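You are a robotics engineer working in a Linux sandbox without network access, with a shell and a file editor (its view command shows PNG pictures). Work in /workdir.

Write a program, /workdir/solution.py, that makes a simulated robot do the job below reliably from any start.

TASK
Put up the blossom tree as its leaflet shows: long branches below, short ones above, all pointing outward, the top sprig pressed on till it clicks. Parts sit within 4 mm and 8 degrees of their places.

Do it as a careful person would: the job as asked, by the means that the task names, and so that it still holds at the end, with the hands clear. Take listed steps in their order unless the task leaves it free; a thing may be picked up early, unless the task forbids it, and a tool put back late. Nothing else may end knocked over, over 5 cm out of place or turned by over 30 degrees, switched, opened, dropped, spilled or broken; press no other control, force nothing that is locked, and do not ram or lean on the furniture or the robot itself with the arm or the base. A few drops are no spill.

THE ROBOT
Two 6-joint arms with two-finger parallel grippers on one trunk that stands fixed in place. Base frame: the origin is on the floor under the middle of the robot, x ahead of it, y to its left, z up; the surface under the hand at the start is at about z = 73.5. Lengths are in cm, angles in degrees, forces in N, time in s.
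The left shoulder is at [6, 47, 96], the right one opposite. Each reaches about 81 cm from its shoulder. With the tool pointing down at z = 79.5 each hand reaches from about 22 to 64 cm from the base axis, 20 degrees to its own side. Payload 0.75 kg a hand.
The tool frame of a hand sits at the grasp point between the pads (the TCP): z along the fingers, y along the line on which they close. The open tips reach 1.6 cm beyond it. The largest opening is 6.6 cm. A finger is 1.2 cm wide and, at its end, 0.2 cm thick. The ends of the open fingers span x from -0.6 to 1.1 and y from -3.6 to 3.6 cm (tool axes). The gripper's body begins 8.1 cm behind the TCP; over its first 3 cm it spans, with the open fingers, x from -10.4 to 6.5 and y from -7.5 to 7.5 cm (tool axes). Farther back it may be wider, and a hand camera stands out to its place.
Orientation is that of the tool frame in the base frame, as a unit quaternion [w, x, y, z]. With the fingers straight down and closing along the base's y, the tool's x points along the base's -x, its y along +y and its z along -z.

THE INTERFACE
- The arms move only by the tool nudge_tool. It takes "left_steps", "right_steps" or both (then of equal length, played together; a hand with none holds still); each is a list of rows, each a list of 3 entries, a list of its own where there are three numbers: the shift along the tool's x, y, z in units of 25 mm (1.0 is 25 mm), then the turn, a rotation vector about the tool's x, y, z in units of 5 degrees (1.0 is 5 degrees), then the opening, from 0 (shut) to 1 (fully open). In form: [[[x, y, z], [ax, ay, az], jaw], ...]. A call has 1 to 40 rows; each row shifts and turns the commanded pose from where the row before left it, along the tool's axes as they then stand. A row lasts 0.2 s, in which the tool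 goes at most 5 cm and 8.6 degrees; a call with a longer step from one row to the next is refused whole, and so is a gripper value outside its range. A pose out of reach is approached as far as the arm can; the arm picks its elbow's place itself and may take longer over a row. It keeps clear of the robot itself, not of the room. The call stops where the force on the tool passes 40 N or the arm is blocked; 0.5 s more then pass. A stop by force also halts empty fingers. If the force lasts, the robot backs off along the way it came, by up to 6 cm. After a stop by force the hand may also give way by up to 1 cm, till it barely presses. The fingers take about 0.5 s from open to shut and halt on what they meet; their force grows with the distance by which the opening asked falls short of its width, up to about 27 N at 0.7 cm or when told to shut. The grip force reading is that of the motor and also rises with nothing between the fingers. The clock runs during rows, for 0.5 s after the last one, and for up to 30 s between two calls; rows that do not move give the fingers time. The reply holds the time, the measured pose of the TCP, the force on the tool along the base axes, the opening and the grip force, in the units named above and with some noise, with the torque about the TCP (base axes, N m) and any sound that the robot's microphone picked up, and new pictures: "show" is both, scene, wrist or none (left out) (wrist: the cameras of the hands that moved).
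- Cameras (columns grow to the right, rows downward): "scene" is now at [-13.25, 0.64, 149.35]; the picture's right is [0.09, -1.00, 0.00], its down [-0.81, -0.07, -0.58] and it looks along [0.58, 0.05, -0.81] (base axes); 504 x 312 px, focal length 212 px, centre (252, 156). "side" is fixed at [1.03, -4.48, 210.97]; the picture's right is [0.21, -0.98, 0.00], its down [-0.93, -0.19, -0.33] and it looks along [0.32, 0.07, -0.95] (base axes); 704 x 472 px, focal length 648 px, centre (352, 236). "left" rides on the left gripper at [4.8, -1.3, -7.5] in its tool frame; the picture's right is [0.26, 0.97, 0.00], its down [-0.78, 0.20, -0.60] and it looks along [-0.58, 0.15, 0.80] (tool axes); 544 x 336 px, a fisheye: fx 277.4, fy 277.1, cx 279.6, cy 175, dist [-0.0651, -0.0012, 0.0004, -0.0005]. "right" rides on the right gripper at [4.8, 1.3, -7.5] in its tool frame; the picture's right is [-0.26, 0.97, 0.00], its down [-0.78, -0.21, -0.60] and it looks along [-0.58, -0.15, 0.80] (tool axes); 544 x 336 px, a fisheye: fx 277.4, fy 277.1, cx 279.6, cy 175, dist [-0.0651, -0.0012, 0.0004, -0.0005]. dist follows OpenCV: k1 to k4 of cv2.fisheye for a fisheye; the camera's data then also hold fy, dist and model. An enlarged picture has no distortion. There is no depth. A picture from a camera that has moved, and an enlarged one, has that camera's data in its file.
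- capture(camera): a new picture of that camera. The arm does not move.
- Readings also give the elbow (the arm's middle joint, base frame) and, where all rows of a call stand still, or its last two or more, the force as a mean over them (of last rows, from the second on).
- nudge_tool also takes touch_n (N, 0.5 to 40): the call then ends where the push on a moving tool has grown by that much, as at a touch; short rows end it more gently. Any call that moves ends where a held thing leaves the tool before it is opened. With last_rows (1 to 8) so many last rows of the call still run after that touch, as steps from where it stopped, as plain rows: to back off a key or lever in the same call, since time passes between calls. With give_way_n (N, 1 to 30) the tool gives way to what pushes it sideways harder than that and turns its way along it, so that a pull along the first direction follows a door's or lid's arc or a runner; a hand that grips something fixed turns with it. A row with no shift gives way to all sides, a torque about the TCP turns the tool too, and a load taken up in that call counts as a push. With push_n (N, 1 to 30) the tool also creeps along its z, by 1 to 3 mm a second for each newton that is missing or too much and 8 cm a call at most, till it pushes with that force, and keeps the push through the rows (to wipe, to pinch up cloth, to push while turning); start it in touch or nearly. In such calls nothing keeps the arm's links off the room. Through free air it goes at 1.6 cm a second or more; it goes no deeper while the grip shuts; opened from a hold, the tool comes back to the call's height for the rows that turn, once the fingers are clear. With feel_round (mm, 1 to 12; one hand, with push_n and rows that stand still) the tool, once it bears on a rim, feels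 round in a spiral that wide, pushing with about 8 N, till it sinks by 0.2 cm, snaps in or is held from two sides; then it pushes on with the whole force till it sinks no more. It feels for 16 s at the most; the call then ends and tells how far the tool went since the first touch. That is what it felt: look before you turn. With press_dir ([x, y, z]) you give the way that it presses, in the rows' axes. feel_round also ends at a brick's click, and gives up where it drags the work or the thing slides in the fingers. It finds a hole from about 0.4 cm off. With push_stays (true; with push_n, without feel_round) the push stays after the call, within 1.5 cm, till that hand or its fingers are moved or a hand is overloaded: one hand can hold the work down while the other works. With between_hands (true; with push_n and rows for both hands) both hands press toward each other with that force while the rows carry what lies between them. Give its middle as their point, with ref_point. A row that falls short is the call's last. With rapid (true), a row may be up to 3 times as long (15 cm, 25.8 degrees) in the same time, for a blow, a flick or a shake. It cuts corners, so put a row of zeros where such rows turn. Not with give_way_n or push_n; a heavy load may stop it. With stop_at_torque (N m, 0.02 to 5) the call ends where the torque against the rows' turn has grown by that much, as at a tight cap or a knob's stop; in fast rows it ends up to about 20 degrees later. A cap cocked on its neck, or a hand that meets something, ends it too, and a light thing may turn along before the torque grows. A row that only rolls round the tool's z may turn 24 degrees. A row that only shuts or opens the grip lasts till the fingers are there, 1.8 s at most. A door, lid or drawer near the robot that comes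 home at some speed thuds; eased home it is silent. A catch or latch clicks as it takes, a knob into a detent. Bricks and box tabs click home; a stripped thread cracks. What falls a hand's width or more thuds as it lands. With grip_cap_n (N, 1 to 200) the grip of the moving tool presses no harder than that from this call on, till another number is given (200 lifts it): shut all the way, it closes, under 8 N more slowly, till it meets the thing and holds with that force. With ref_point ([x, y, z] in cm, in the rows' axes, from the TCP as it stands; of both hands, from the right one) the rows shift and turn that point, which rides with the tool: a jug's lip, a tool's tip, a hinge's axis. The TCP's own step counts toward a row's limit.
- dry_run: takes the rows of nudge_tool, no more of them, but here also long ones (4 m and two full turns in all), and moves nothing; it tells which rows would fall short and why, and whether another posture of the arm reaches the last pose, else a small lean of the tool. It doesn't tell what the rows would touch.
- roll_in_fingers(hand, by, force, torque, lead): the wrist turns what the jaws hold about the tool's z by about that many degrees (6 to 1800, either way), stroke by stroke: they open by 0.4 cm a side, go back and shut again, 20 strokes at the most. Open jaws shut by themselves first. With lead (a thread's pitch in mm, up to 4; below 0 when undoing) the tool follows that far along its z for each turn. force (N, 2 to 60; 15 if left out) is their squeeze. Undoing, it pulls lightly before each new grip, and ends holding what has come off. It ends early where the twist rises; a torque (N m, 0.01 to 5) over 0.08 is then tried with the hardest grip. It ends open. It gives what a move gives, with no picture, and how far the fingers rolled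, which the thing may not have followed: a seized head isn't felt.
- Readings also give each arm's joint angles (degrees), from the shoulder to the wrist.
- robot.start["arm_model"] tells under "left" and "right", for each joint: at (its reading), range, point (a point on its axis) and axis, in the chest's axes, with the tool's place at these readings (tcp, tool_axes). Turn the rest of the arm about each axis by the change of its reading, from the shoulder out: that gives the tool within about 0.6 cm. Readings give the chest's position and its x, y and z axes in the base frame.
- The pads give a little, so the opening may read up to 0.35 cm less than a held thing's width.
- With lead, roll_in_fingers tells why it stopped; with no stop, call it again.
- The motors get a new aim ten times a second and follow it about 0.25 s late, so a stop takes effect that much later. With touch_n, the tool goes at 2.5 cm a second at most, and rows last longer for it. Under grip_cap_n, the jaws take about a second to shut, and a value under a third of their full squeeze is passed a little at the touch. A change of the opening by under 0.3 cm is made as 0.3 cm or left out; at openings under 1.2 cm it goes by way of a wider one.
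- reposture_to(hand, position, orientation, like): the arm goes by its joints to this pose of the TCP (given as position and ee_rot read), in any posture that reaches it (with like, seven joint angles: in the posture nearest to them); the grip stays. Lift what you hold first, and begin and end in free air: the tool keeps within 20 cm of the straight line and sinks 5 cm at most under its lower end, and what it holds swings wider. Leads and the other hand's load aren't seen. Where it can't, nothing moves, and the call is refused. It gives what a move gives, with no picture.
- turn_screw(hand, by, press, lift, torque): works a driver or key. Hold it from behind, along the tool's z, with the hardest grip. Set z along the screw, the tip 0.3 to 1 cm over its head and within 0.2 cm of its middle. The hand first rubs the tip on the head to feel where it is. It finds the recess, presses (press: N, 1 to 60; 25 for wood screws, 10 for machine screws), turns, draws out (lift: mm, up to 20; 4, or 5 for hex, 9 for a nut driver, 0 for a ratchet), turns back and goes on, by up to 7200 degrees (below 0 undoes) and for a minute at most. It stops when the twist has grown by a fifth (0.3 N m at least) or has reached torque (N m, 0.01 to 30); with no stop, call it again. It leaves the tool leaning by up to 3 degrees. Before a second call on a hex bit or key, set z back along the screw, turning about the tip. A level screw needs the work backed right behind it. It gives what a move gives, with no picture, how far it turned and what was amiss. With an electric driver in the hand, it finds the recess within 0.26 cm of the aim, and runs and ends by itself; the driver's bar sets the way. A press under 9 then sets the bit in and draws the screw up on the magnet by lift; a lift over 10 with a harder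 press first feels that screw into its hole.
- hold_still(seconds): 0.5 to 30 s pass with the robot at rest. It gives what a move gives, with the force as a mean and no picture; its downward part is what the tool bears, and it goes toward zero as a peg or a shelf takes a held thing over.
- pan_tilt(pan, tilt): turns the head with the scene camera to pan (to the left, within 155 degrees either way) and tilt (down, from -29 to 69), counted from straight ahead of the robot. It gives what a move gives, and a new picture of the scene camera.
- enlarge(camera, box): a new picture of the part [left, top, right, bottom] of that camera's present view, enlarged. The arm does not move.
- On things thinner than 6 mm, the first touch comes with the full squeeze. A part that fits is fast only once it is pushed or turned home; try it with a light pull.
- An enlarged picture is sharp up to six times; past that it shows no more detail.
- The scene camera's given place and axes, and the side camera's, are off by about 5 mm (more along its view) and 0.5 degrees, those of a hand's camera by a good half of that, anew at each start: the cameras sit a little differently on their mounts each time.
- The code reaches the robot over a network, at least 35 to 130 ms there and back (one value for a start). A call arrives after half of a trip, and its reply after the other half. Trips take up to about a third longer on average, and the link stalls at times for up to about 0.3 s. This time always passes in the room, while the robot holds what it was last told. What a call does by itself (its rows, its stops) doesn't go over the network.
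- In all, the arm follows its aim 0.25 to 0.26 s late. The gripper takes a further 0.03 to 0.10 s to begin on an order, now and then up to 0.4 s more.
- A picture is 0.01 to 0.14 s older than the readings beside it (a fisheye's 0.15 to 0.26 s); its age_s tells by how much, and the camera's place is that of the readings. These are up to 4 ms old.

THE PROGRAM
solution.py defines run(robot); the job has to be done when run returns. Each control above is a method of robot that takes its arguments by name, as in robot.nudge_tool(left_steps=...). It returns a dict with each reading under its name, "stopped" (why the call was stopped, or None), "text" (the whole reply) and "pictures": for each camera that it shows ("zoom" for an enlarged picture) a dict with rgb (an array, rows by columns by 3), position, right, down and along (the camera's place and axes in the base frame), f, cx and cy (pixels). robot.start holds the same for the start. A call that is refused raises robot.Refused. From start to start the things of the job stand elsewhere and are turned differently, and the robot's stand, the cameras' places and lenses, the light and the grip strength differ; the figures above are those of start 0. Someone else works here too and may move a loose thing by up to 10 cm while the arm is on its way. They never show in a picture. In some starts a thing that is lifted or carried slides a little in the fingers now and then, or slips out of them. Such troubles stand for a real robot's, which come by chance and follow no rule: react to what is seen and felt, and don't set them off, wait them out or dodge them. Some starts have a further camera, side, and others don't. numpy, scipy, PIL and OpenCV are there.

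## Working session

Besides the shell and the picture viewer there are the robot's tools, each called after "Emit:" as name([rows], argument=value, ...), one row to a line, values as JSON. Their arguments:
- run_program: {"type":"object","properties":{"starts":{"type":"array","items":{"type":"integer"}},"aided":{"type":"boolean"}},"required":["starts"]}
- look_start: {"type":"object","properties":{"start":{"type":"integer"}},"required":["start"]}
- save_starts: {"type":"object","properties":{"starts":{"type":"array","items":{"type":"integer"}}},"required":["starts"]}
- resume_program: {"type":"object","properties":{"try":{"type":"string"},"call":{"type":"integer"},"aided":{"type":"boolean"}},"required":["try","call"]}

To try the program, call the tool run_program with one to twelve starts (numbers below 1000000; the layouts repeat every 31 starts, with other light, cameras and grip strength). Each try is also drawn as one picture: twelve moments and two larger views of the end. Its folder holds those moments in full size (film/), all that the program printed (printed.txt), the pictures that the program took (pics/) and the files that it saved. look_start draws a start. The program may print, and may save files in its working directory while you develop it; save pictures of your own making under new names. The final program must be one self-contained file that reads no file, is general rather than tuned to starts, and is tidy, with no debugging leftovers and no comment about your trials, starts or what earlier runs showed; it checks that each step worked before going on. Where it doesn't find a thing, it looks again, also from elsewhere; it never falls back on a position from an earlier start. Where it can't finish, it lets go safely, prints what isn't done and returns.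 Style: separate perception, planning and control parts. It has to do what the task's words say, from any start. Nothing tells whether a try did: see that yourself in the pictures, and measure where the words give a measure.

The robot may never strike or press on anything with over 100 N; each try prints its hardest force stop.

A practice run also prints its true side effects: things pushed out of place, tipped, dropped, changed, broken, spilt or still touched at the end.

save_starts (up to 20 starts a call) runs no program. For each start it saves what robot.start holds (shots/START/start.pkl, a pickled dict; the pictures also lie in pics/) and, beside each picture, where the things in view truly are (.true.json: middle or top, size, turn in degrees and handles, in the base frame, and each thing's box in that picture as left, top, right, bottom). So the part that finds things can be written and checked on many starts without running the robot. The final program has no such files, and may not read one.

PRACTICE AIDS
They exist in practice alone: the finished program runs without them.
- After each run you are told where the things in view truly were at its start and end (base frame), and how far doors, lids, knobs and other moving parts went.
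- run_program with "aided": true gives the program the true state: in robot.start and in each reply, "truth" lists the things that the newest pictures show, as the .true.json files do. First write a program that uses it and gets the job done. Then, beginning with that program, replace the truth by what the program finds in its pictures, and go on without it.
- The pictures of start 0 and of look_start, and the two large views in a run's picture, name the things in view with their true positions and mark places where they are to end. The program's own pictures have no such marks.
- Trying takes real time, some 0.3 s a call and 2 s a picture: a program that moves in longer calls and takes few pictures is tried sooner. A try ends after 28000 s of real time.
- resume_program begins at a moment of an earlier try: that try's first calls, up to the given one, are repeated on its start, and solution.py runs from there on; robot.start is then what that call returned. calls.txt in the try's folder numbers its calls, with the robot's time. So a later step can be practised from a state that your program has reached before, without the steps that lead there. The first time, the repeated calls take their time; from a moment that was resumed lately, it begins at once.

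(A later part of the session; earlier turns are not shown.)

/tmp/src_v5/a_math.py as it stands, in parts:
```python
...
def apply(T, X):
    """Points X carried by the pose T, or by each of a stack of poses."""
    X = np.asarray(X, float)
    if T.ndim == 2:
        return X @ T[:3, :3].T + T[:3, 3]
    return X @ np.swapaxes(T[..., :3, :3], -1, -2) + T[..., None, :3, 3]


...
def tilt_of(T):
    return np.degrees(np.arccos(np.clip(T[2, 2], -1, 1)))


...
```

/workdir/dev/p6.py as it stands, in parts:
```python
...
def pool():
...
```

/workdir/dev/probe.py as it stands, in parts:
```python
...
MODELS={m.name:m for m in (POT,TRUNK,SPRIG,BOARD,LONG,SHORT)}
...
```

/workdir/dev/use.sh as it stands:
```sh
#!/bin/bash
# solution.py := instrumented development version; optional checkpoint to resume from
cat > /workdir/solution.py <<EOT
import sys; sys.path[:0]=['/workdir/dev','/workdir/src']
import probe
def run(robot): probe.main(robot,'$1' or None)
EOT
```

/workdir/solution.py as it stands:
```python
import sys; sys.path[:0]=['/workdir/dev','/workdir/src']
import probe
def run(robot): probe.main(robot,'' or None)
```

```bash
cd /workdir && cat > dev/p8.py <<'EOF'
from p6 import *
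L=pool()
for B,l in L:
    print(B[:2,3].round(), ' '.join(f"{n[:2]}({apply(B@T,probe.MODELS[n].shape.middle)[0]:.0f},{apply(B@T,probe.MODELS[n].shape.middle)[1]:.0f})" for n,T in l if n in('pot','trunk','sprig') or tilt_of(T)>10))
EOF
dev/py dev/p8.py; ls shots | tr '\n' ' '
```

```text
[61. -2.] po(54,-4) tr(34,-12) sh(54,-19) lo(45,19) sp(43,-11) sh(64,-21) sh(38,-26) lo(69,18)
[60. -2.] po(60,-7) tr(41,-6) lo(42,26) lo(54,7) lo(63,25) lo(33,20) sh(36,-24) sp(38,5) sh(53,-21)
[63. -7.] po(65,-14) tr(53,2) sh(51,-29) sp(48,-18) lo(36,18) lo(43,19) sh(59,-33)
[66. -9.] po(56,-33) tr(43,-9) lo(36,7) sh(75,-34) sp(51,-17) sh(41,-21) sh(41,-40)
[65. -1.] po(58,-0) tr(44,-5) lo(36,27) lo(48,24) lo(60,19) sh(62,-29) sh(41,-19) sp(46,-22) sh(66,28)
[57.  3.] po(47,2) tr(34,4) lo(37,19) sh(44,-20) sh(43,-28) sp(31,-7) sp(64,-9) lo(56,21)
[61. -9.] po(55,-9) tr(35,-16) sh(41,-39) sh(43,-27) sp(46,-12) lo(45,8) lo(54,17) sh(62,-30)
[58.  2.] po(48,2) tr(34,1) sh(34,-24) sh(35,-19) sp(59,-18) sh(46,-14) lo(64,8)
[ 60. -10.] po(54,-10) tr(36,-4) lo(61,10) sh(38,-24) sh(32,-29) sp(63,-28) sh(54,-31)
[56. -5.] po(48,1) tr(33,-0) lo(33,33) sh(44,-13) lo(41,15) sh(50,-19) sh(52,-39) sp(62,-17)
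[57.  4.] po(51,7) tr(43,-4) sh(50,-37) sh(34,-19) sp(52,-14) sh(40,8) lo(31,22) lo(61,30)
[61. -0.] po(55,-0) tr(41,-6) sh(32,0) lo(67,33) sh(43,-34) sp(59,-12) sh(51,-33)
[61. -4.] po(61,-15) tr(40,-10) lo(46,20) sh(32,-30) sh(37,1) sp(50,-32) lo(54,28) sh(52,2)
[57.  4.] po(47,3) tr(34,4) lo(38,20) sh(44,-19) sh(43,-27) sp(31,-6) sh(62,-7) lo(56,22)
[57.  2.] po(48,2) tr(33,1) lo(63,8) sh(35,-19) sh(46,-14) sp(58,-18) sh(33,-24)
[56. -0.] po(52,5) tr(32,-2) lo(58,24) sh(56,-12) sp(39,-11) sh(37,-34) sh(60,-24)
0 1 10 11 12 13 14 15 16 17 18 19 2 3 4 5 6 7 8 9 
```

```bash
cd /workdir && cp -r src /tmp/src_v6 && dev/py dev/build.py && dev/py -m pyflakes solution.py 2>&1 | head; awk 'length>160' solution.py | wc -l; sed -n 1,330p solution.py
```

```text
/workdir/solution.py 2763 lines
python3.13: No module named pyflakes
0
"""Puts up the blossom tree: the trunk into the pot, four long branches, three short ones, and the sprig till it clicks.

Perception fits models of the kit to the cameras' pictures, and keeps the things' poses and the arms' errors in one filter.
Planning chooses grasps, hand-overs, seats and free ways. Control drives the soft arms and checks every step by sight.
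Lengths are in cm. A pose is a 4x4 matrix in the base frame unless said otherwise.
"""
from contextlib import suppress
from copy import copy
from functools import cached_property, lru_cache
import re
from typing import NamedTuple

import cv2
import numpy as np
from scipy import ndimage
from scipy.spatial.transform import Rotation


# ----------------------------------------------------------------------------------------------------------------------
# Geometry
# ----------------------------------------------------------------------------------------------------------------------

UP = np.array([0.0, 0.0, 1.0])
RANDOM = np.random.default_rng(0)


def unit(v):
    v = np.asarray(v, float)
    return v / np.maximum(np.linalg.norm(v, axis=-1, keepdims=True), 1e-12)


def norm(v):
    return float(np.linalg.norm(v))


def pose(R=None, p=None):
    T = np.eye(4)
    if R is not None:
        T[:3, :3] = R
    if p is not None:
        T[:3, 3] = p
    return T


def shift(x=0.0, y=0.0, z=0.0):
    return pose(p=[x, y, z])


def rot(v):
    return Rotation.from_rotvec(v).as_matrix()


def rotvec(R):
    return Rotation.from_matrix(R).as_rotvec()


def spin(axis, angle):
    """Rotation matrix, or a stack of them, about a coordinate axis; radians."""
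    angle = np.asarray(angle, float)
    i, j = (axis + 1) % 3, (axis + 2) % 3
    R = np.zeros(angle.shape + (3, 3))
    R[..., axis, axis] = 1
    R[..., i, i] = R[..., j, j] = np.cos(angle)
    R[..., j, i] = np.sin(angle)
    R[..., i, j] = -R[..., j, i]
    return R


def turn(axis, degrees):
    return pose(spin(axis, np.radians(degrees)))


def upright(rows):
    """A stack of poses from rows of x, y, z and yaw in degrees."""
    rows = np.asarray(rows, float)
    T = np.tile(np.eye(4), (len(rows), 1, 1))
    T[:, :3, :3], T[:, :3, 3] = spin(2, np.radians(rows[:, 3])), rows[:, :3]
    return T


def inv(T):
    R = np.swapaxes(T[..., :3, :3], -1, -2)
    out = np.zeros_like(T)
    out[..., :3, :3] = R
    out[..., :3, 3] = -(R @ T[..., :3, 3:])[..., 0]
    out[..., 3, 3] = 1
    return out


def apply(T, X):
    """Points X carried by the pose T, or by each of a stack of poses."""
    X = np.asarray(X, float)
    if T.ndim == 2:
        return X @ T[:3, :3].T + T[:3, 3]
    return X @ np.swapaxes(T[..., :3, :3], -1, -2) + T[..., None, :3, 3]


def frame(p, z, x_hint):
    z = unit(z)
    x = unit(np.asarray(x_hint, float) - z * np.dot(x_hint, z))
    return pose(np.c_[x, np.cross(z, x), z], p)


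def apart(A, B, at=(0, 0, 0)):
    """Distance (cm) at a point of the frames, and angle (degrees), between two poses."""
    return norm(apply(A, at) - apply(B, at)), np.degrees(norm(rotvec(A[:3, :3].T @ B[:3, :3])))


def blend(A, B, t):
    return pose(A[:3, :3] @ rot(t * rotvec(A[:3, :3].T @ B[:3, :3])), A[:3, 3] + t * (B[:3, 3] - A[:3, 3]))


def moved(T, step, about):
    """T shifted by step[:3] and turned by the rotation vector step[3:] about a point."""
    R = rot(step[3:])
    return pose(R @ T[:3, :3], R @ (T[:3, 3] - about) + about + step[:3])


def wrap(angle):
    return (angle + np.pi) % (2 * np.pi) - np.pi


def yaw_of(T):
    return np.degrees(np.arctan2(T[1, 0], T[0, 0]))


def tilt_of(T):
    return np.degrees(np.arccos(np.clip(T[2, 2], -1, 1)))


def spread(cm, degrees):
    """Six sizes: for the shifts along, and the turns about, the three axes."""
    return np.r_[np.broadcast_to(cm, 3), np.radians(np.broadcast_to(degrees, 3))]


# ----------------------------------------------------------------------------------------------------------------------
# The arms' kinematics
# ----------------------------------------------------------------------------------------------------------------------

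HANDS = ("left", "right")
OTHER = {"left": "right", "right": "left"}
SIDE = {"left": 1.0, "right": -1.0}
SHOULDER = {hand: np.array([6.0, 47.0 * SIDE[hand], 96.0]) for hand in HANDS}
UPPER_ARM, FOREARM, WRIST_TO_TCP, KINK = np.hypot(30, 5.96), 30.0, 19.97, np.arctan2(5.96, 30)
JOINT_LOW = np.radians([-171, -100, 27, -170, -100, -170])
JOINT_HIGH = np.radians([171, 68, 165, 170, 121, 170])
FULL_OPENING = 6.6


def chain(hand, q):
    """Tool pose, joint axes and points on them, for one or many sets of joint angles."""
    q, s = np.asarray(q, float), -SIDE[hand]
    A = spin(2, s * q[..., 0])
    B = A @ spin(1, q[..., 1] + q[..., 2])
    C = B @ spin(2, s * q[..., 3])
    R = C @ spin(1, q[..., 4]) @ spin(2, s * q[..., 5])
    elbow = SHOULDER[hand] + UPPER_ARM * (A @ spin(1, q[..., 1] + KINK))[..., 2]
    wrist = elbow + FOREARM * B[..., 2]
    T = np.zeros(q.shape[:-1] + (4, 4))
    T[..., :3, :3], T[..., :3, 3], T[..., 3, 3] = R, wrist + WRIST_TO_TCP * R[..., 2], 1
    shoulder = np.broadcast_to(SHOULDER[hand], elbow.shape)
    axes = np.stack([s * A[..., 2], A[..., 1], A[..., 1], s * B[..., 2], C[..., 1], s * R[..., 2]], -2)
    return T, axes, np.stack([shoulder, shoulder, elbow, wrist, wrist, wrist], -2)


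def forward(hand, q):
    return chain(hand, q)[0]


def jacobian(hand, q, point):
    """Shift of a point that rides on the tool, and turn of the tool, for each joint."""
    _, axes, points = chain(hand, q)
    return np.c_[np.cross(axes, point - points), axes].T


def inverse(hand, T):
    """Both wrist postures (axis -2) for one or many tool poses; out of reach, the elbow is straight."""
    s = -SIDE[hand]
    w = T[..., :3, 3] - WRIST_TO_TCP * T[..., :3, 2] - SHOULDER[hand]
    heading = np.arctan2(w[..., 1], w[..., 0])
    bend = np.arccos(np.clip(((w * w).sum(-1) - UPPER_ARM ** 2 - FOREARM ** 2) / (2 * UPPER_ARM * FOREARM), -1, 1))
    lean = (np.arctan2(np.hypot(w[..., 0], w[..., 1]), w[..., 2])
            - np.arctan2(FOREARM * np.sin(bend), UPPER_ARM + FOREARM * np.cos(bend)))
    M = np.swapaxes(spin(2, heading) @ spin(1, lean + bend), -1, -2) @ T[..., :3, :3]
    q = np.stack([s * heading, lean - KINK, bend + KINK, s * np.arctan2(M[..., 1, 2], M[..., 0, 2]),
                  np.arccos(np.clip(M[..., 2, 2], -1, 1)), s * np.arctan2(M[..., 2, 1], -M[..., 2, 0])], -1)
    return np.stack([q, wrap(q * [1, 1, 1, 1, -1, 1] + [0, 0, 0, np.pi, 0, np.pi])], -2)


def nearest_posture(hand, T, like):
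    """The joint angles for tool poses T that lie nearest to the angles `like`."""
    like = np.asarray(like)[..., None, :]
    both = like + wrap(inverse(hand, T) - like)
    cost = np.abs(both - like).sum(-1)
    return np.where((cost[..., 0] <= cost[..., 1])[..., None], both[..., 0, :], both[..., 1, :])


def in_range(q, degrees_over=0.0):
    return ((q > JOINT_LOW - np.radians(degrees_over)) & (q < JOINT_HIGH + np.radians(degrees_over))).all(-1)


def camera_mount(hand):
    """Where a hand's camera nominally sits in the tool frame."""
    s = SIDE[hand]
    return frame([4.8, -1.28 * s, -7.48], [-0.5776, 0.153 * s, 0.8018], [0.2566 * s, 0.9665, 0])


# ----------------------------------------------------------------------------------------------------------------------
# Rough shapes
# ----------------------------------------------------------------------------------------------------------------------

def block(centre, half, radius=0.0, stuff=None, R=None):
    """A box of that half size whose edges are rounded."""
    return pose(R, centre), np.maximum(np.array(half, float) - radius, 0), radius, stuff


def rod(a, b, radius, stuff=None):
    a, b = np.array(a, float), np.array(b, float)
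    return frame((a + b) / 2, b - a, [0.3, 0.8, 0.5]), np.array([0, 0, norm(b - a) / 2]), radius, stuff


def ball(centre, radius, stuff=None):
    return pose(p=centre), np.zeros(3), radius, stuff


class Shape:
    """A rough body, made of rounded boxes, for clearances and lines of sight."""

    def __init__(self, pieces):
        self.pieces = pieces
        frames = np.array([piece[0] for piece in pieces])
        half = np.array([piece[1] for piece in pieces])
        radius = np.array([piece[2] for piece in pieces])
        self.local = np.swapaxes(inv(frames)[:, :3], 0, 1).astype(np.float32)
        self.half, self.radius = half.T[..., None].astype(np.float32), radius[:, None].astype(np.float32)
        reach = (np.abs(frames[:, :3, :3]) @ half[..., None])[..., 0] + radius[:, None]
        self.low, self.high = (frames[:, :3, 3] - reach).min(0), (frames[:, :3, 3] + reach).max(0)
        self.middle = (self.low + self.high) / 2

    def distances(self, X):
        """Signed distance from each piece (rows) to each point (columns)."""
        d = np.abs(self.local[..., :3] @ X.T.astype(np.float32) + self.local[..., 3:]) - self.half
        inside = np.minimum(d.max(0), 0)
        return np.sqrt(np.square(np.maximum(d, 0, out=d), out=d).sum(0)) + inside - self.radius

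    def distance(self, X):
        return np.concatenate([self.distances(X[i:i + 4000]).min(0) for i in range(0, max(len(X), 1), 4000)])

    @cached_property
    def balls(self):
        """Balls (x, y, z, radius) that fill the shape."""
        out = []
        for T, half, radius, _ in self.pieces:
            core, size = half - half.min(), radius + half.min()
            steps = [np.linspace(-h, h, 1 + int(np.ceil(2 * h / max(1.3 * size, 0.4)))) for h in core]
            out += [[*apply(T, p), size] for p in grid(*steps)]
            if half.min() > 0.2:
                out += [[*apply(T, p), radius] for p in grid(*np.c_[-half, half])]
        return np.array(out)


def grid(*axes):
    return np.stack(np.meshgrid(*axes, indexing="ij"), -1).reshape(-1, len(axes))


def carry(T, balls):
    """Balls carried by a pose, or by each of a stack of poses."""
    X = apply(T, balls[:, :3])
    return np.concatenate([X, np.broadcast_to(balls[:, 3:], X.shape[:-1] + (1,))], -1)


def clearance(things, balls, enough=3.0):
    """Least gap, up to `enough`, between the things (shape, pose) and each set of balls (last but one axis)."""
    flat = np.ascontiguousarray(balls.reshape(-1, 4).T, dtype=np.float32)
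    gap = np.full(flat.shape[1], enough, np.float32)
    for shape, T in things:
        middle = apply(T, shape.middle).astype(np.float32)
        reach = (np.abs(T[:3, :3]) @ (shape.high - shape.middle) + enough).astype(np.float32)
        near = np.flatnonzero(np.abs(flat[2] - middle[2]) - flat[3] < reach[2])
        for axis in (1, 0):
            near = near[np.abs(flat[axis, near] - middle[axis]) - flat[3, near] < reach[axis]]
        if len(near):
            gap[near] = np.minimum(gap[near], shape.distance(apply(inv(T), flat[:3, near].T)) - flat[3, near])
    return gap.reshape(balls.shape[:-1]).min(-1)


def in_sight(things, eyes, X, skip=1.3):
    """Whether nothing stands between each eye and each point; the last `skip` cm before a point don't count."""
    ray = eyes[..., None, :] - X
    length = np.linalg.norm(ray, axis=-1, keepdims=True)
    along = np.minimum(skip + np.cumsum(np.linspace(0, 1.5, 32))[:, None], length[..., None, :] - 1.6)
    points = X[..., None, :] + (ray / length)[..., None, :] * along
    return clearance(things, np.concatenate([points, np.zeros_like(along)], -1), 0.1) > 0.05


@lru_cache(maxsize=None)
def gripper_shape(millimetres):
    """A hand in its tool frame, with the fingers that far apart."""
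    pieces = [block([-0.1, 0, -8.4], [2.9, 7.6, 1.3], 0.8), block([-0.8, 0, -11.3], [3.0, 2.4, 2.0], 1.0),
              block([-8.0, 0, -11.3], [3.0, 2.7, 2.5], 1.2), block([-4.0, 0, -13.0], [3.0, 2.0, 1.5], 1.4),
              rod([0, 0, -15.5], [0, 0, -20], 3.8), rod([5.0, -1.4, -8.1], [5.0, 1.4, -8.1], 1.4), rod([4.6, 0, -9.3], [2.0, 0, -11.0], 1.6)]
    for side in (-1, 1):
        for z in (1.5, 1.2, 0.85, 0.4, -0.15, -0.85, -1.7, -2.7, -3.9):
            back = 1.6 - z
            radius = 0.1 + back / 6.3
            y, x = side * (millimetres / 20 + radius + 0.05 * max(-z, 0)), 0.6 + 0.35 * back - radius
            pieces.append(rod([-x, y, z], [x, y, z], radius))
        pieces.append(block([0, side * (millimetres / 20 + 1.3), -6.0], [2.0, 1.3, 1.3], 1.1))
    return Shape(pieces)


def gripper(opening):
    return gripper_shape(int(round(10 * opening)))


def arm_balls(hand, q):
    """Balls along the upper arm and the forearm."""
    points = chain(hand, q)[2]
    shoulder, elbow, wrist = (points[..., i:i + 1, :] for i in (0, 2, 3))
    X = np.concatenate([shoulder + (elbow - shoulder) * np.linspace(0.4, 1, 4)[:, None],
                        elbow + (wrist - elbow) * np.linspace(0.15, 0.9, 7)[:, None]], -2)
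    return np.concatenate([X, np.broadcast_to(np.r_[[6.5] * 4, [4.0] * 7][:, None], X.shape[:-1] + (1,))], -1)


def arm_shape(hand, q):
    _, _, points = chain(hand, q)
    return Shape([rod(0.6 * points[0] + 0.4 * points[2], points[2], 6.5), rod(points[2], points[3], 4.0)])


# ----------------------------------------------------------------------------------------------------------------------
```

Emit:
run_program(starts=[63,64,66,67,75,81])

```text
start 63: the program ran to its end; ended at 869 s after 504 calls; force stops 0; side effects: none; picture: runs/028_start63/film.png
truly, at the start (base frame, cm): blue glazed pot middle [54.0, -4.1, 77.1], turned -107.0 degrees; tree trunk middle [34.8, -12.1, 79.8], turned -85.0 degrees; long branch middle [36.2, 18.9, 78.8], turned 88.0 degrees; long branch middle [45.4, 18.7, 78.8], turned 88.0 degrees; long branch middle [54.6, 18.4, 78.8], turned 88.0 degrees; long branch middle [63.8, 18.1, 78.8], turned 88.0 degrees; short branch middle [63.9, -21.5, 76.4], turned 143.0 degrees; short branch middle [38.0, -25.9, 75.5], turned 97.0 degrees; short branch middle [53.6, -19.1, 76.3], turned -93.0 degrees; top sprig middle [43.2, -11.5, 75.5], turned -108.0 degrees; blossom tree work board middle [61.1, -1.7, 75.4], turned -92.0 degrees
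truly, at the end (base frame, cm): blue glazed pot middle [54.0, -4.1, 77.1], turned -107.0 degrees; tree trunk middle [54.0, -4.1, 85.0], turned 165.0 degrees; long branch middle [48.8, 4.9, 86.6], turned 120.0 degrees; long branch middle [63.0, 1.2, 87.4], turned 30.0 degrees; long branch middle [45.0, -9.4, 87.2], turned -150.0 degrees; long branch middle [59.3, -13.1, 86.4], turned -60.0 degrees; short branch middle [54.4, -10.1, 92.3], turned -85.0 degrees; short branch middle [57.6, 0.7, 91.9], turned 55.0 degrees; short branch middle [48.3, -2.4, 91.5], turned 165.0 degrees; top sprig middle [54.0, -3.8, 95.8], turned 91.0 degrees
truly, parts that move: red gift box right front ear turns from 90 (shut) to 0 (open) degrees: -0 at the start, -0 to -0 on the way, -0 at the end; red gift box front wall turns from 90 (shut) to 0 (open) degrees: 0 at the start, 0 to 0 on the way, 0 at the end; red gift box left front ear turns from 90 (shut) to 0 (open) degrees: -0 at the start, -0 to -0 on the way, -0 at the end
The tree stands, and the sprig has clicked on.

start 64: the program ran to its end; ended at 784 s after 471 calls; force stops 0; side effects: none; picture: runs/028_start64/film.png
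truly, at the start (base frame, cm): blue glazed pot middle [53.9, 2.0, 77.1], turned -90.0 degrees; tree trunk middle [40.3, -4.2, 82.7], turned -148.0 degrees; long branch middle [32.3, 27.3, 75.5], turned 105.0 degrees; long branch middle [42.2, 25.7, 75.4], turned -69.0 degrees; long branch middle [52.9, 21.9, 78.8], turned 90.0 degrees; long branch middle [63.6, 26.9, 75.5], turned 89.0 degrees; short branch middle [38.2, -17.9, 76.4], turned 77.0 degrees; short branch middle [60.5, -26.2, 75.9], turned -84.0 degrees; short branch middle [48.6, -10.3, 76.4], turned -118.0 degrees; top sprig middle [43.7, -20.7, 75.5], turned -12.0 degrees; blossom tree work board middle [59.9, 2.0, 75.4], turned -90.0 degrees
truly, at the end (base frame, cm): blue glazed pot middle [47.6, 5.5, 77.1], turned -93.0 degrees; tree trunk middle [47.6, 5.5, 85.0], turned -91.0 degrees; long branch middle [55.1, 12.7, 86.4], turned 44.0 degrees; long branch middle [40.1, -1.8, 86.6], turned -136.0 degrees; long branch middle [40.3, 13.0, 87.4], turned 134.0 degrees; long branch middle [54.8, -2.0, 87.2], turned -46.0 degrees; short branch middle [53.3, 7.2, 92.3], turned 19.0 degrees; short branch middle [47.2, -0.5, 91.5], turned -91.0 degrees; short branch middle [42.1, 7.8, 91.9], turned 159.0 degrees; top sprig middle [47.4, 5.7, 95.8], turned 118.0 degrees
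truly, parts that move: red gift box front wall turns from 90 (shut) to 0 (open) degrees: 0 at the start, 0 to 0 on the way, 0 at the end; red gift box right front ear turns from 90 (shut) to 0 (open) degrees: -0 at the start, -0 to -0 on the way, -0 at the end; red gift box left front ear turns from 90 (shut) to 0 (open) degrees: -0 at the start, -0 to -0 on the way, -0 at the end
The tree stands, and the sprig has clicked on.

start 66: the program ran to its end; ended at 942 s after 539 calls; force stops 0; side effects: none; picture: runs/028_start66/film.png
truly, at the start (base frame, cm): blue glazed pot middle [56.6, -32.9, 77.1], turned -120.0 degrees; tree trunk middle [43.1, -8.2, 82.9], turned -89.0 degrees; long branch middle [37.1, 8.0, 75.4], turned -99.0 degrees; long branch middle [50.0, 11.8, 78.8], turned 91.0 degrees; long branch middle [59.2, 12.0, 78.8], turned 91.0 degrees; long branch middle [68.4, 12.1, 78.8], turned 91.0 degrees; short branch middle [41.3, -20.3, 75.8], turned 41.0 degrees; short branch middle [42.0, -39.6, 75.5], turned -114.0 degrees; short branch middle [76.1, -33.9, 76.0], turned 105.0 degrees; top sprig middle [51.2, -16.2, 75.5], turned 180.0 degrees; blossom tree work board middle [66.6, -7.9, 75.4], turned -89.0 degrees
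truly, at the end (base frame, cm): blue glazed pot middle [56.7, -32.8, 77.1], turned -120.0 degrees; tree trunk middle [56.7, -32.8, 85.0], turned -119.0 degrees; long branch middle [53.9, -22.8, 87.4], turned 106.0 degrees; long branch middle [46.7, -35.6, 86.6], turned -164.0 degrees; long branch middle [59.5, -42.9, 87.2], turned -74.0 degrees; long branch middle [66.7, -30.0, 86.4], turned 16.0 degrees; short branch middle [62.5, -34.1, 92.3], turned -9.0 degrees; short branch middle [53.6, -37.9, 91.5], turned -119.0 degrees; short branch middle [53.0, -28.2, 91.9], turned 131.0 degrees; top sprig middle [56.8, -32.6, 95.8], turned 73.0 degrees
truly, parts that move: red gift box left front ear turns from 90 (shut) to 0 (open) degrees: -0 at the start, -0 to -0 on the way, -0 at the end; red gift box front wall turns from 90 (shut) to 0 (open) degrees: 0 at the start, 0 to 0 on the way, 0 at the end; red gift box right front ear turns from 90 (shut) to 0 (open) degrees: -0 at the start, -0 to -0 on the way, -0 at the end
The tree stands, and the sprig has clicked on.

start 67: the program ran to its end; ended at 1093 s after 604 calls; force stops 0; side effects: none; picture: runs/028_start67/film.png
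truly, at the start (base frame, cm): blue glazed pot middle [54.2, -8.7, 77.1], turned -89.0 degrees; tree trunk middle [35.0, -16.2, 82.7], turned 148.0 degrees; long branch middle [34.3, 10.8, 78.8], turned 91.0 degrees; long branch middle [44.3, 8.3, 76.5], turned 87.0 degrees; long branch middle [53.9, 17.0, 75.4], turned -100.0 degrees; long branch middle [61.9, 11.4, 78.8], turned 91.0 degrees; short branch middle [61.2, -29.9, 76.4], turned -6.0 degrees; short branch middle [42.3, -27.5, 75.9], turned -157.0 degrees; short branch middle [40.8, -39.1, 75.9], turned -108.0 degrees; top sprig middle [45.6, -11.6, 75.5], turned -23.0 degrees; blossom tree work board middle [60.2, -8.6, 75.4], turned -89.0 degrees
truly, at the end (base frame, cm): blue glazed pot middle [54.1, -8.6, 77.1], turned -89.0 degrees; tree trunk middle [54.2, -8.6, 85.0], turned 91.0 degrees; long branch middle [46.6, -1.4, 87.2], turned 136.0 degrees; long branch middle [47.0, -16.1, 86.4], turned -134.0 degrees; long branch middle [61.3, -1.1, 86.6], turned 46.0 degrees; long branch middle [61.7, -15.8, 87.4], turned -44.0 degrees; short branch middle [48.5, -10.6, 92.3], turned -159.0 degrees; short branch middle [54.2, -2.6, 91.5], turned 91.0 degrees; short branch middle [59.7, -10.8, 91.9], turned -19.0 degrees; top sprig middle [53.9, -8.5, 95.8], turned 158.0 degrees
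truly, parts that move: red gift box right front ear turns from 90 (shut) to 0 (open) degrees: -0 at the start, -0 to -0 on the way, -0 at the end; red gift box left front ear turns from 90 (shut) to 0 (open) degrees: -0 at the start, -0 to -0 on the way, -0 at the end; red gift box front wall turns from 90 (shut) to 0 (open) degrees: 0 at the start, 0 to 0 on the way, 0 at the end
Setback: the left arm can't reach that far.
The tree stands, and the sprig has clicked on.

start 75: the program ran to its end; ended at 1115 s after 641 calls; force stops 0; side effects: none; picture: runs/028_start75/film.png
truly, at the start (base frame, cm): blue glazed pot middle [60.2, -7.2, 77.1], turned -3.0 degrees; tree trunk middle [41.0, -5.9, 82.7], turned -159.0 degrees; long branch middle [33.1, 19.9, 75.4], turned -119.0 degrees; long branch middle [42.4, 25.6, 75.3], turned 69.0 degrees; long branch middle [53.6, 7.1, 75.9], turned 97.0 degrees; long branch middle [63.9, 25.0, 75.8], turned 125.0 degrees; short branch middle [36.6, -24.6, 76.4], turned 86.0 degrees; short branch middle [43.8, -20.6, 78.7], turned -88.0 degrees; short branch middle [52.3, -20.4, 78.7], turned -88.0 degrees; top sprig middle [38.4, 5.0, 75.5], turned 92.0 degrees; blossom tree work board middle [59.9, -1.5, 75.4], turned -88.0 degrees
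truly, at the end (base frame, cm): blue glazed pot middle [53.5, -8.4, 77.1], turned -6.0 degrees; tree trunk middle [53.5, -8.4, 85.0], turned 83.0 degrees; long branch middle [47.0, -0.3, 87.2], turned 128.0 degrees; long branch middle [45.3, -14.9, 86.4], turned -142.0 degrees; long branch middle [61.6, -1.9, 86.6], turned 38.0 degrees; long branch middle [60.0, -16.5, 87.4], turned -52.0 degrees; short branch middle [47.6, -9.6, 92.3], turned -167.0 degrees; short branch middle [58.7, -11.3, 91.9], turned -27.0 degrees; short branch middle [54.3, -2.5, 91.5], turned 83.0 degrees; top sprig middle [53.2, -8.3, 95.8], turned 166.0 degrees
truly, parts that move: red gift box right front ear turns from 90 (shut) to 0 (open) degrees: -0 at the start, -0 to -0 on the way, -0 at the end; red gift box front wall turns from 90 (shut) to 0 (open) degrees: 0 at the start, 0 to 0 on the way, 0 at the end; red gift box left front ear turns from 90 (shut) to 0 (open) degrees: -0 at the start, -0 to -0 on the way, -0 at the end
Setback: the right arm can't reach that far.
Setback: the fingers missed the short.
The tree stands, and the sprig has clicked on.

start 81: the program ran to its end; ended at 1211 s after 644 calls; force stops 0; side effects: none; picture: runs/028_start81/film.png
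truly, at the start (base frame, cm): blue glazed pot middle [63.9, -15.2, 77.1], turned 75.0 degrees; tree trunk middle [53.0, 1.5, 78.8], turned -65.0 degrees; long branch middle [35.5, 18.1, 75.4], turned 116.0 degrees; long branch middle [43.3, 19.0, 75.4], turned 44.0 degrees; long branch middle [54.8, 12.0, 78.8], turned 92.0 degrees; long branch middle [64.0, 12.3, 78.8], turned 92.0 degrees; short branch middle [36.2, -29.0, 76.0], turned 128.0 degrees; short branch middle [50.0, -29.5, 76.4], turned 108.0 degrees; short branch middle [58.0, -33.7, 76.3], turned -100.0 degrees; top sprig middle [47.8, -18.7, 75.5], turned -148.0 degrees; blossom tree work board middle [62.4, -7.7, 75.4], turned -88.0 degrees
truly, at the end (base frame, cm): blue glazed pot middle [54.2, -14.2, 77.1], turned 106.0 degrees; tree trunk middle [54.2, -14.2, 85.0], turned 17.0 degrees; long branch middle [59.0, -5.0, 87.2], turned 62.0 degrees; long branch middle [44.9, -9.4, 86.4], turned 152.0 degrees; long branch middle [49.4, -23.5, 87.4], turned -118.0 degrees; long branch middle [63.4, -19.0, 86.6], turned -28.0 degrees; short branch middle [59.9, -12.7, 91.5], turned 17.0 degrees; short branch middle [53.7, -20.2, 91.9], turned -93.0 degrees; short branch middle [50.7, -9.3, 92.3], turned 127.0 degrees; top sprig middle [54.0, -14.0, 95.8], turned 117.0 degrees
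truly, parts that move: red gift box front wall turns from 90 (shut) to 0 (open) degrees: 0 at the start, 0 to 0 on the way, 0 at the end; red gift box left front ear turns from 90 (shut) to 0 (open) degrees: -0 at the start, -0 to -0 on the way, -0 at the end; red gift box right front ear turns from 90 (shut) to 0 (open) degrees: -0 at the start, -0 to -0 on the way, -0 at the end; red gift box left outer wall turns from 90 (shut) to 0 (open) degrees: 0 at the start, 0 to 0 on the way, 0 at the end
Setback: the trunk is not where it was.
Setback: the left hand was held up on its way.
Setback: the right arm stopped: stopped in row 3 (right hand): the held thing left the tool; the commanded pose is now the measured one.
The tree stands, and the sprig has clicked on.
```

View /workdir/runs/028_start81/film.png

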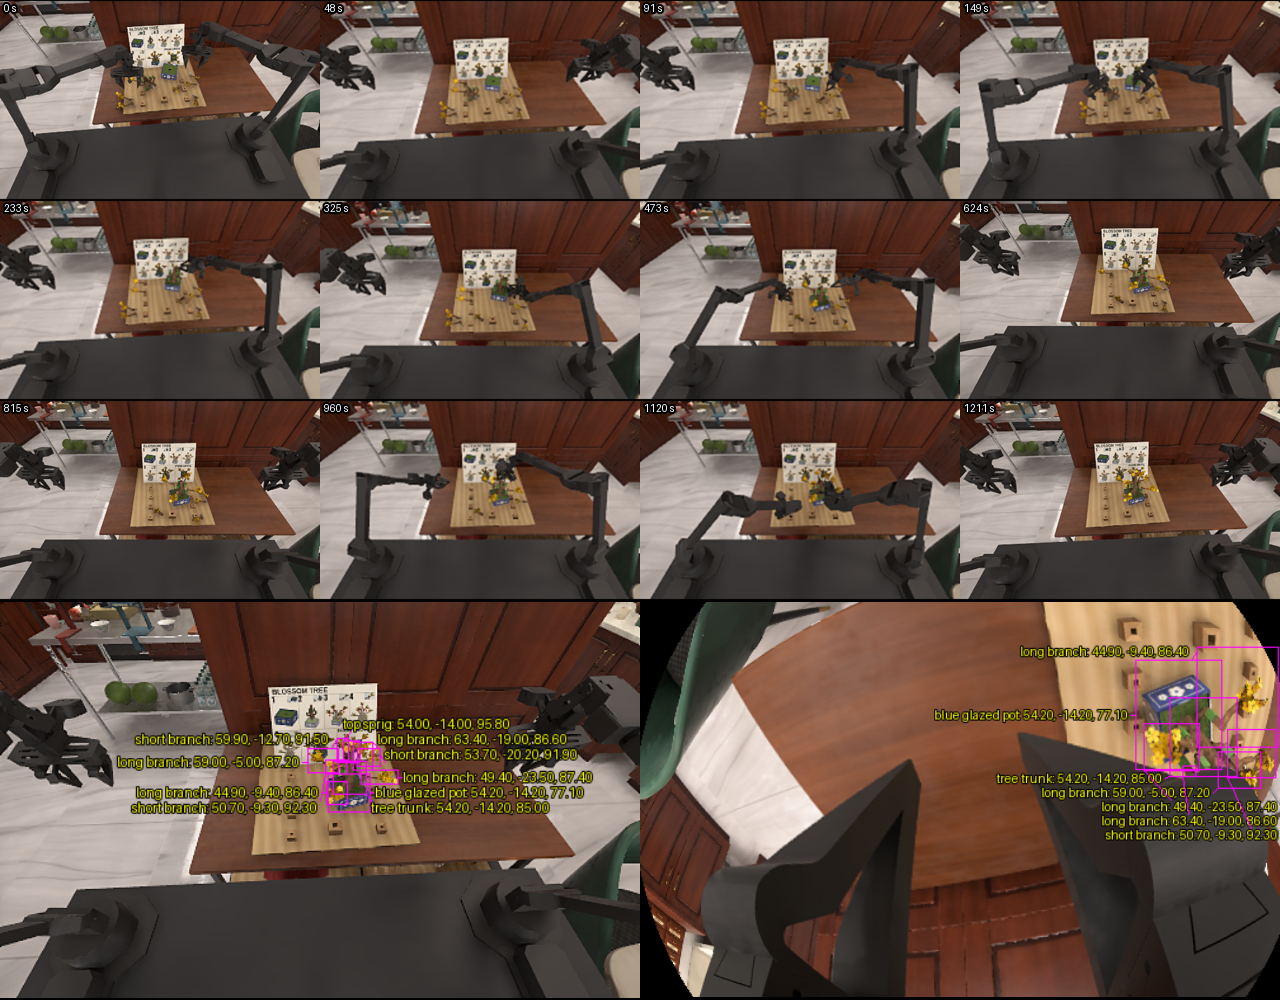

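```bash
cd /workdir && cp solution.py /tmp/solution_028.py && ls runs/028_start81 && cat runs/028_start81/printed.txt && grep -n -i "heard\|stopped" runs/028_start81/calls.txt | head -20; head -5 runs/028_start81/calls.txt; du -sh runs; df -h /workdir | tail -1
```

```text
calls.txt
film
film.png
pics
printed.txt
solution.py
Setback: the trunk is not where it was.
Setback: the left hand was held up on its way.
Setback: the right arm stopped: stopped in row 3 (right hand): the held thing left the tool; the commanded pose is now the measured one.
The tree stands, and the sprig has clicked on.
1 0.8 s reposture_to
2 4.8 s nudge_tool
3 5.6 s reposture_to
4 8.6 s nudge_tool
5 9.7 s pan_tilt
5.1G	runs
/dev/vda        252G  6.7G   75G   9% /
```

```bash
cd /workdir && dev/use.sh && cat solution.py && rm -rf runs/00* runs/01*/dump runs/01*/pics 2>/dev/null; du -sh runs
```

```text
import sys; sys.path[:0]=['/workdir/dev','/workdir/src']
import probe
def run(robot): probe.main(robot,'' or None)
4.2G	runs
```

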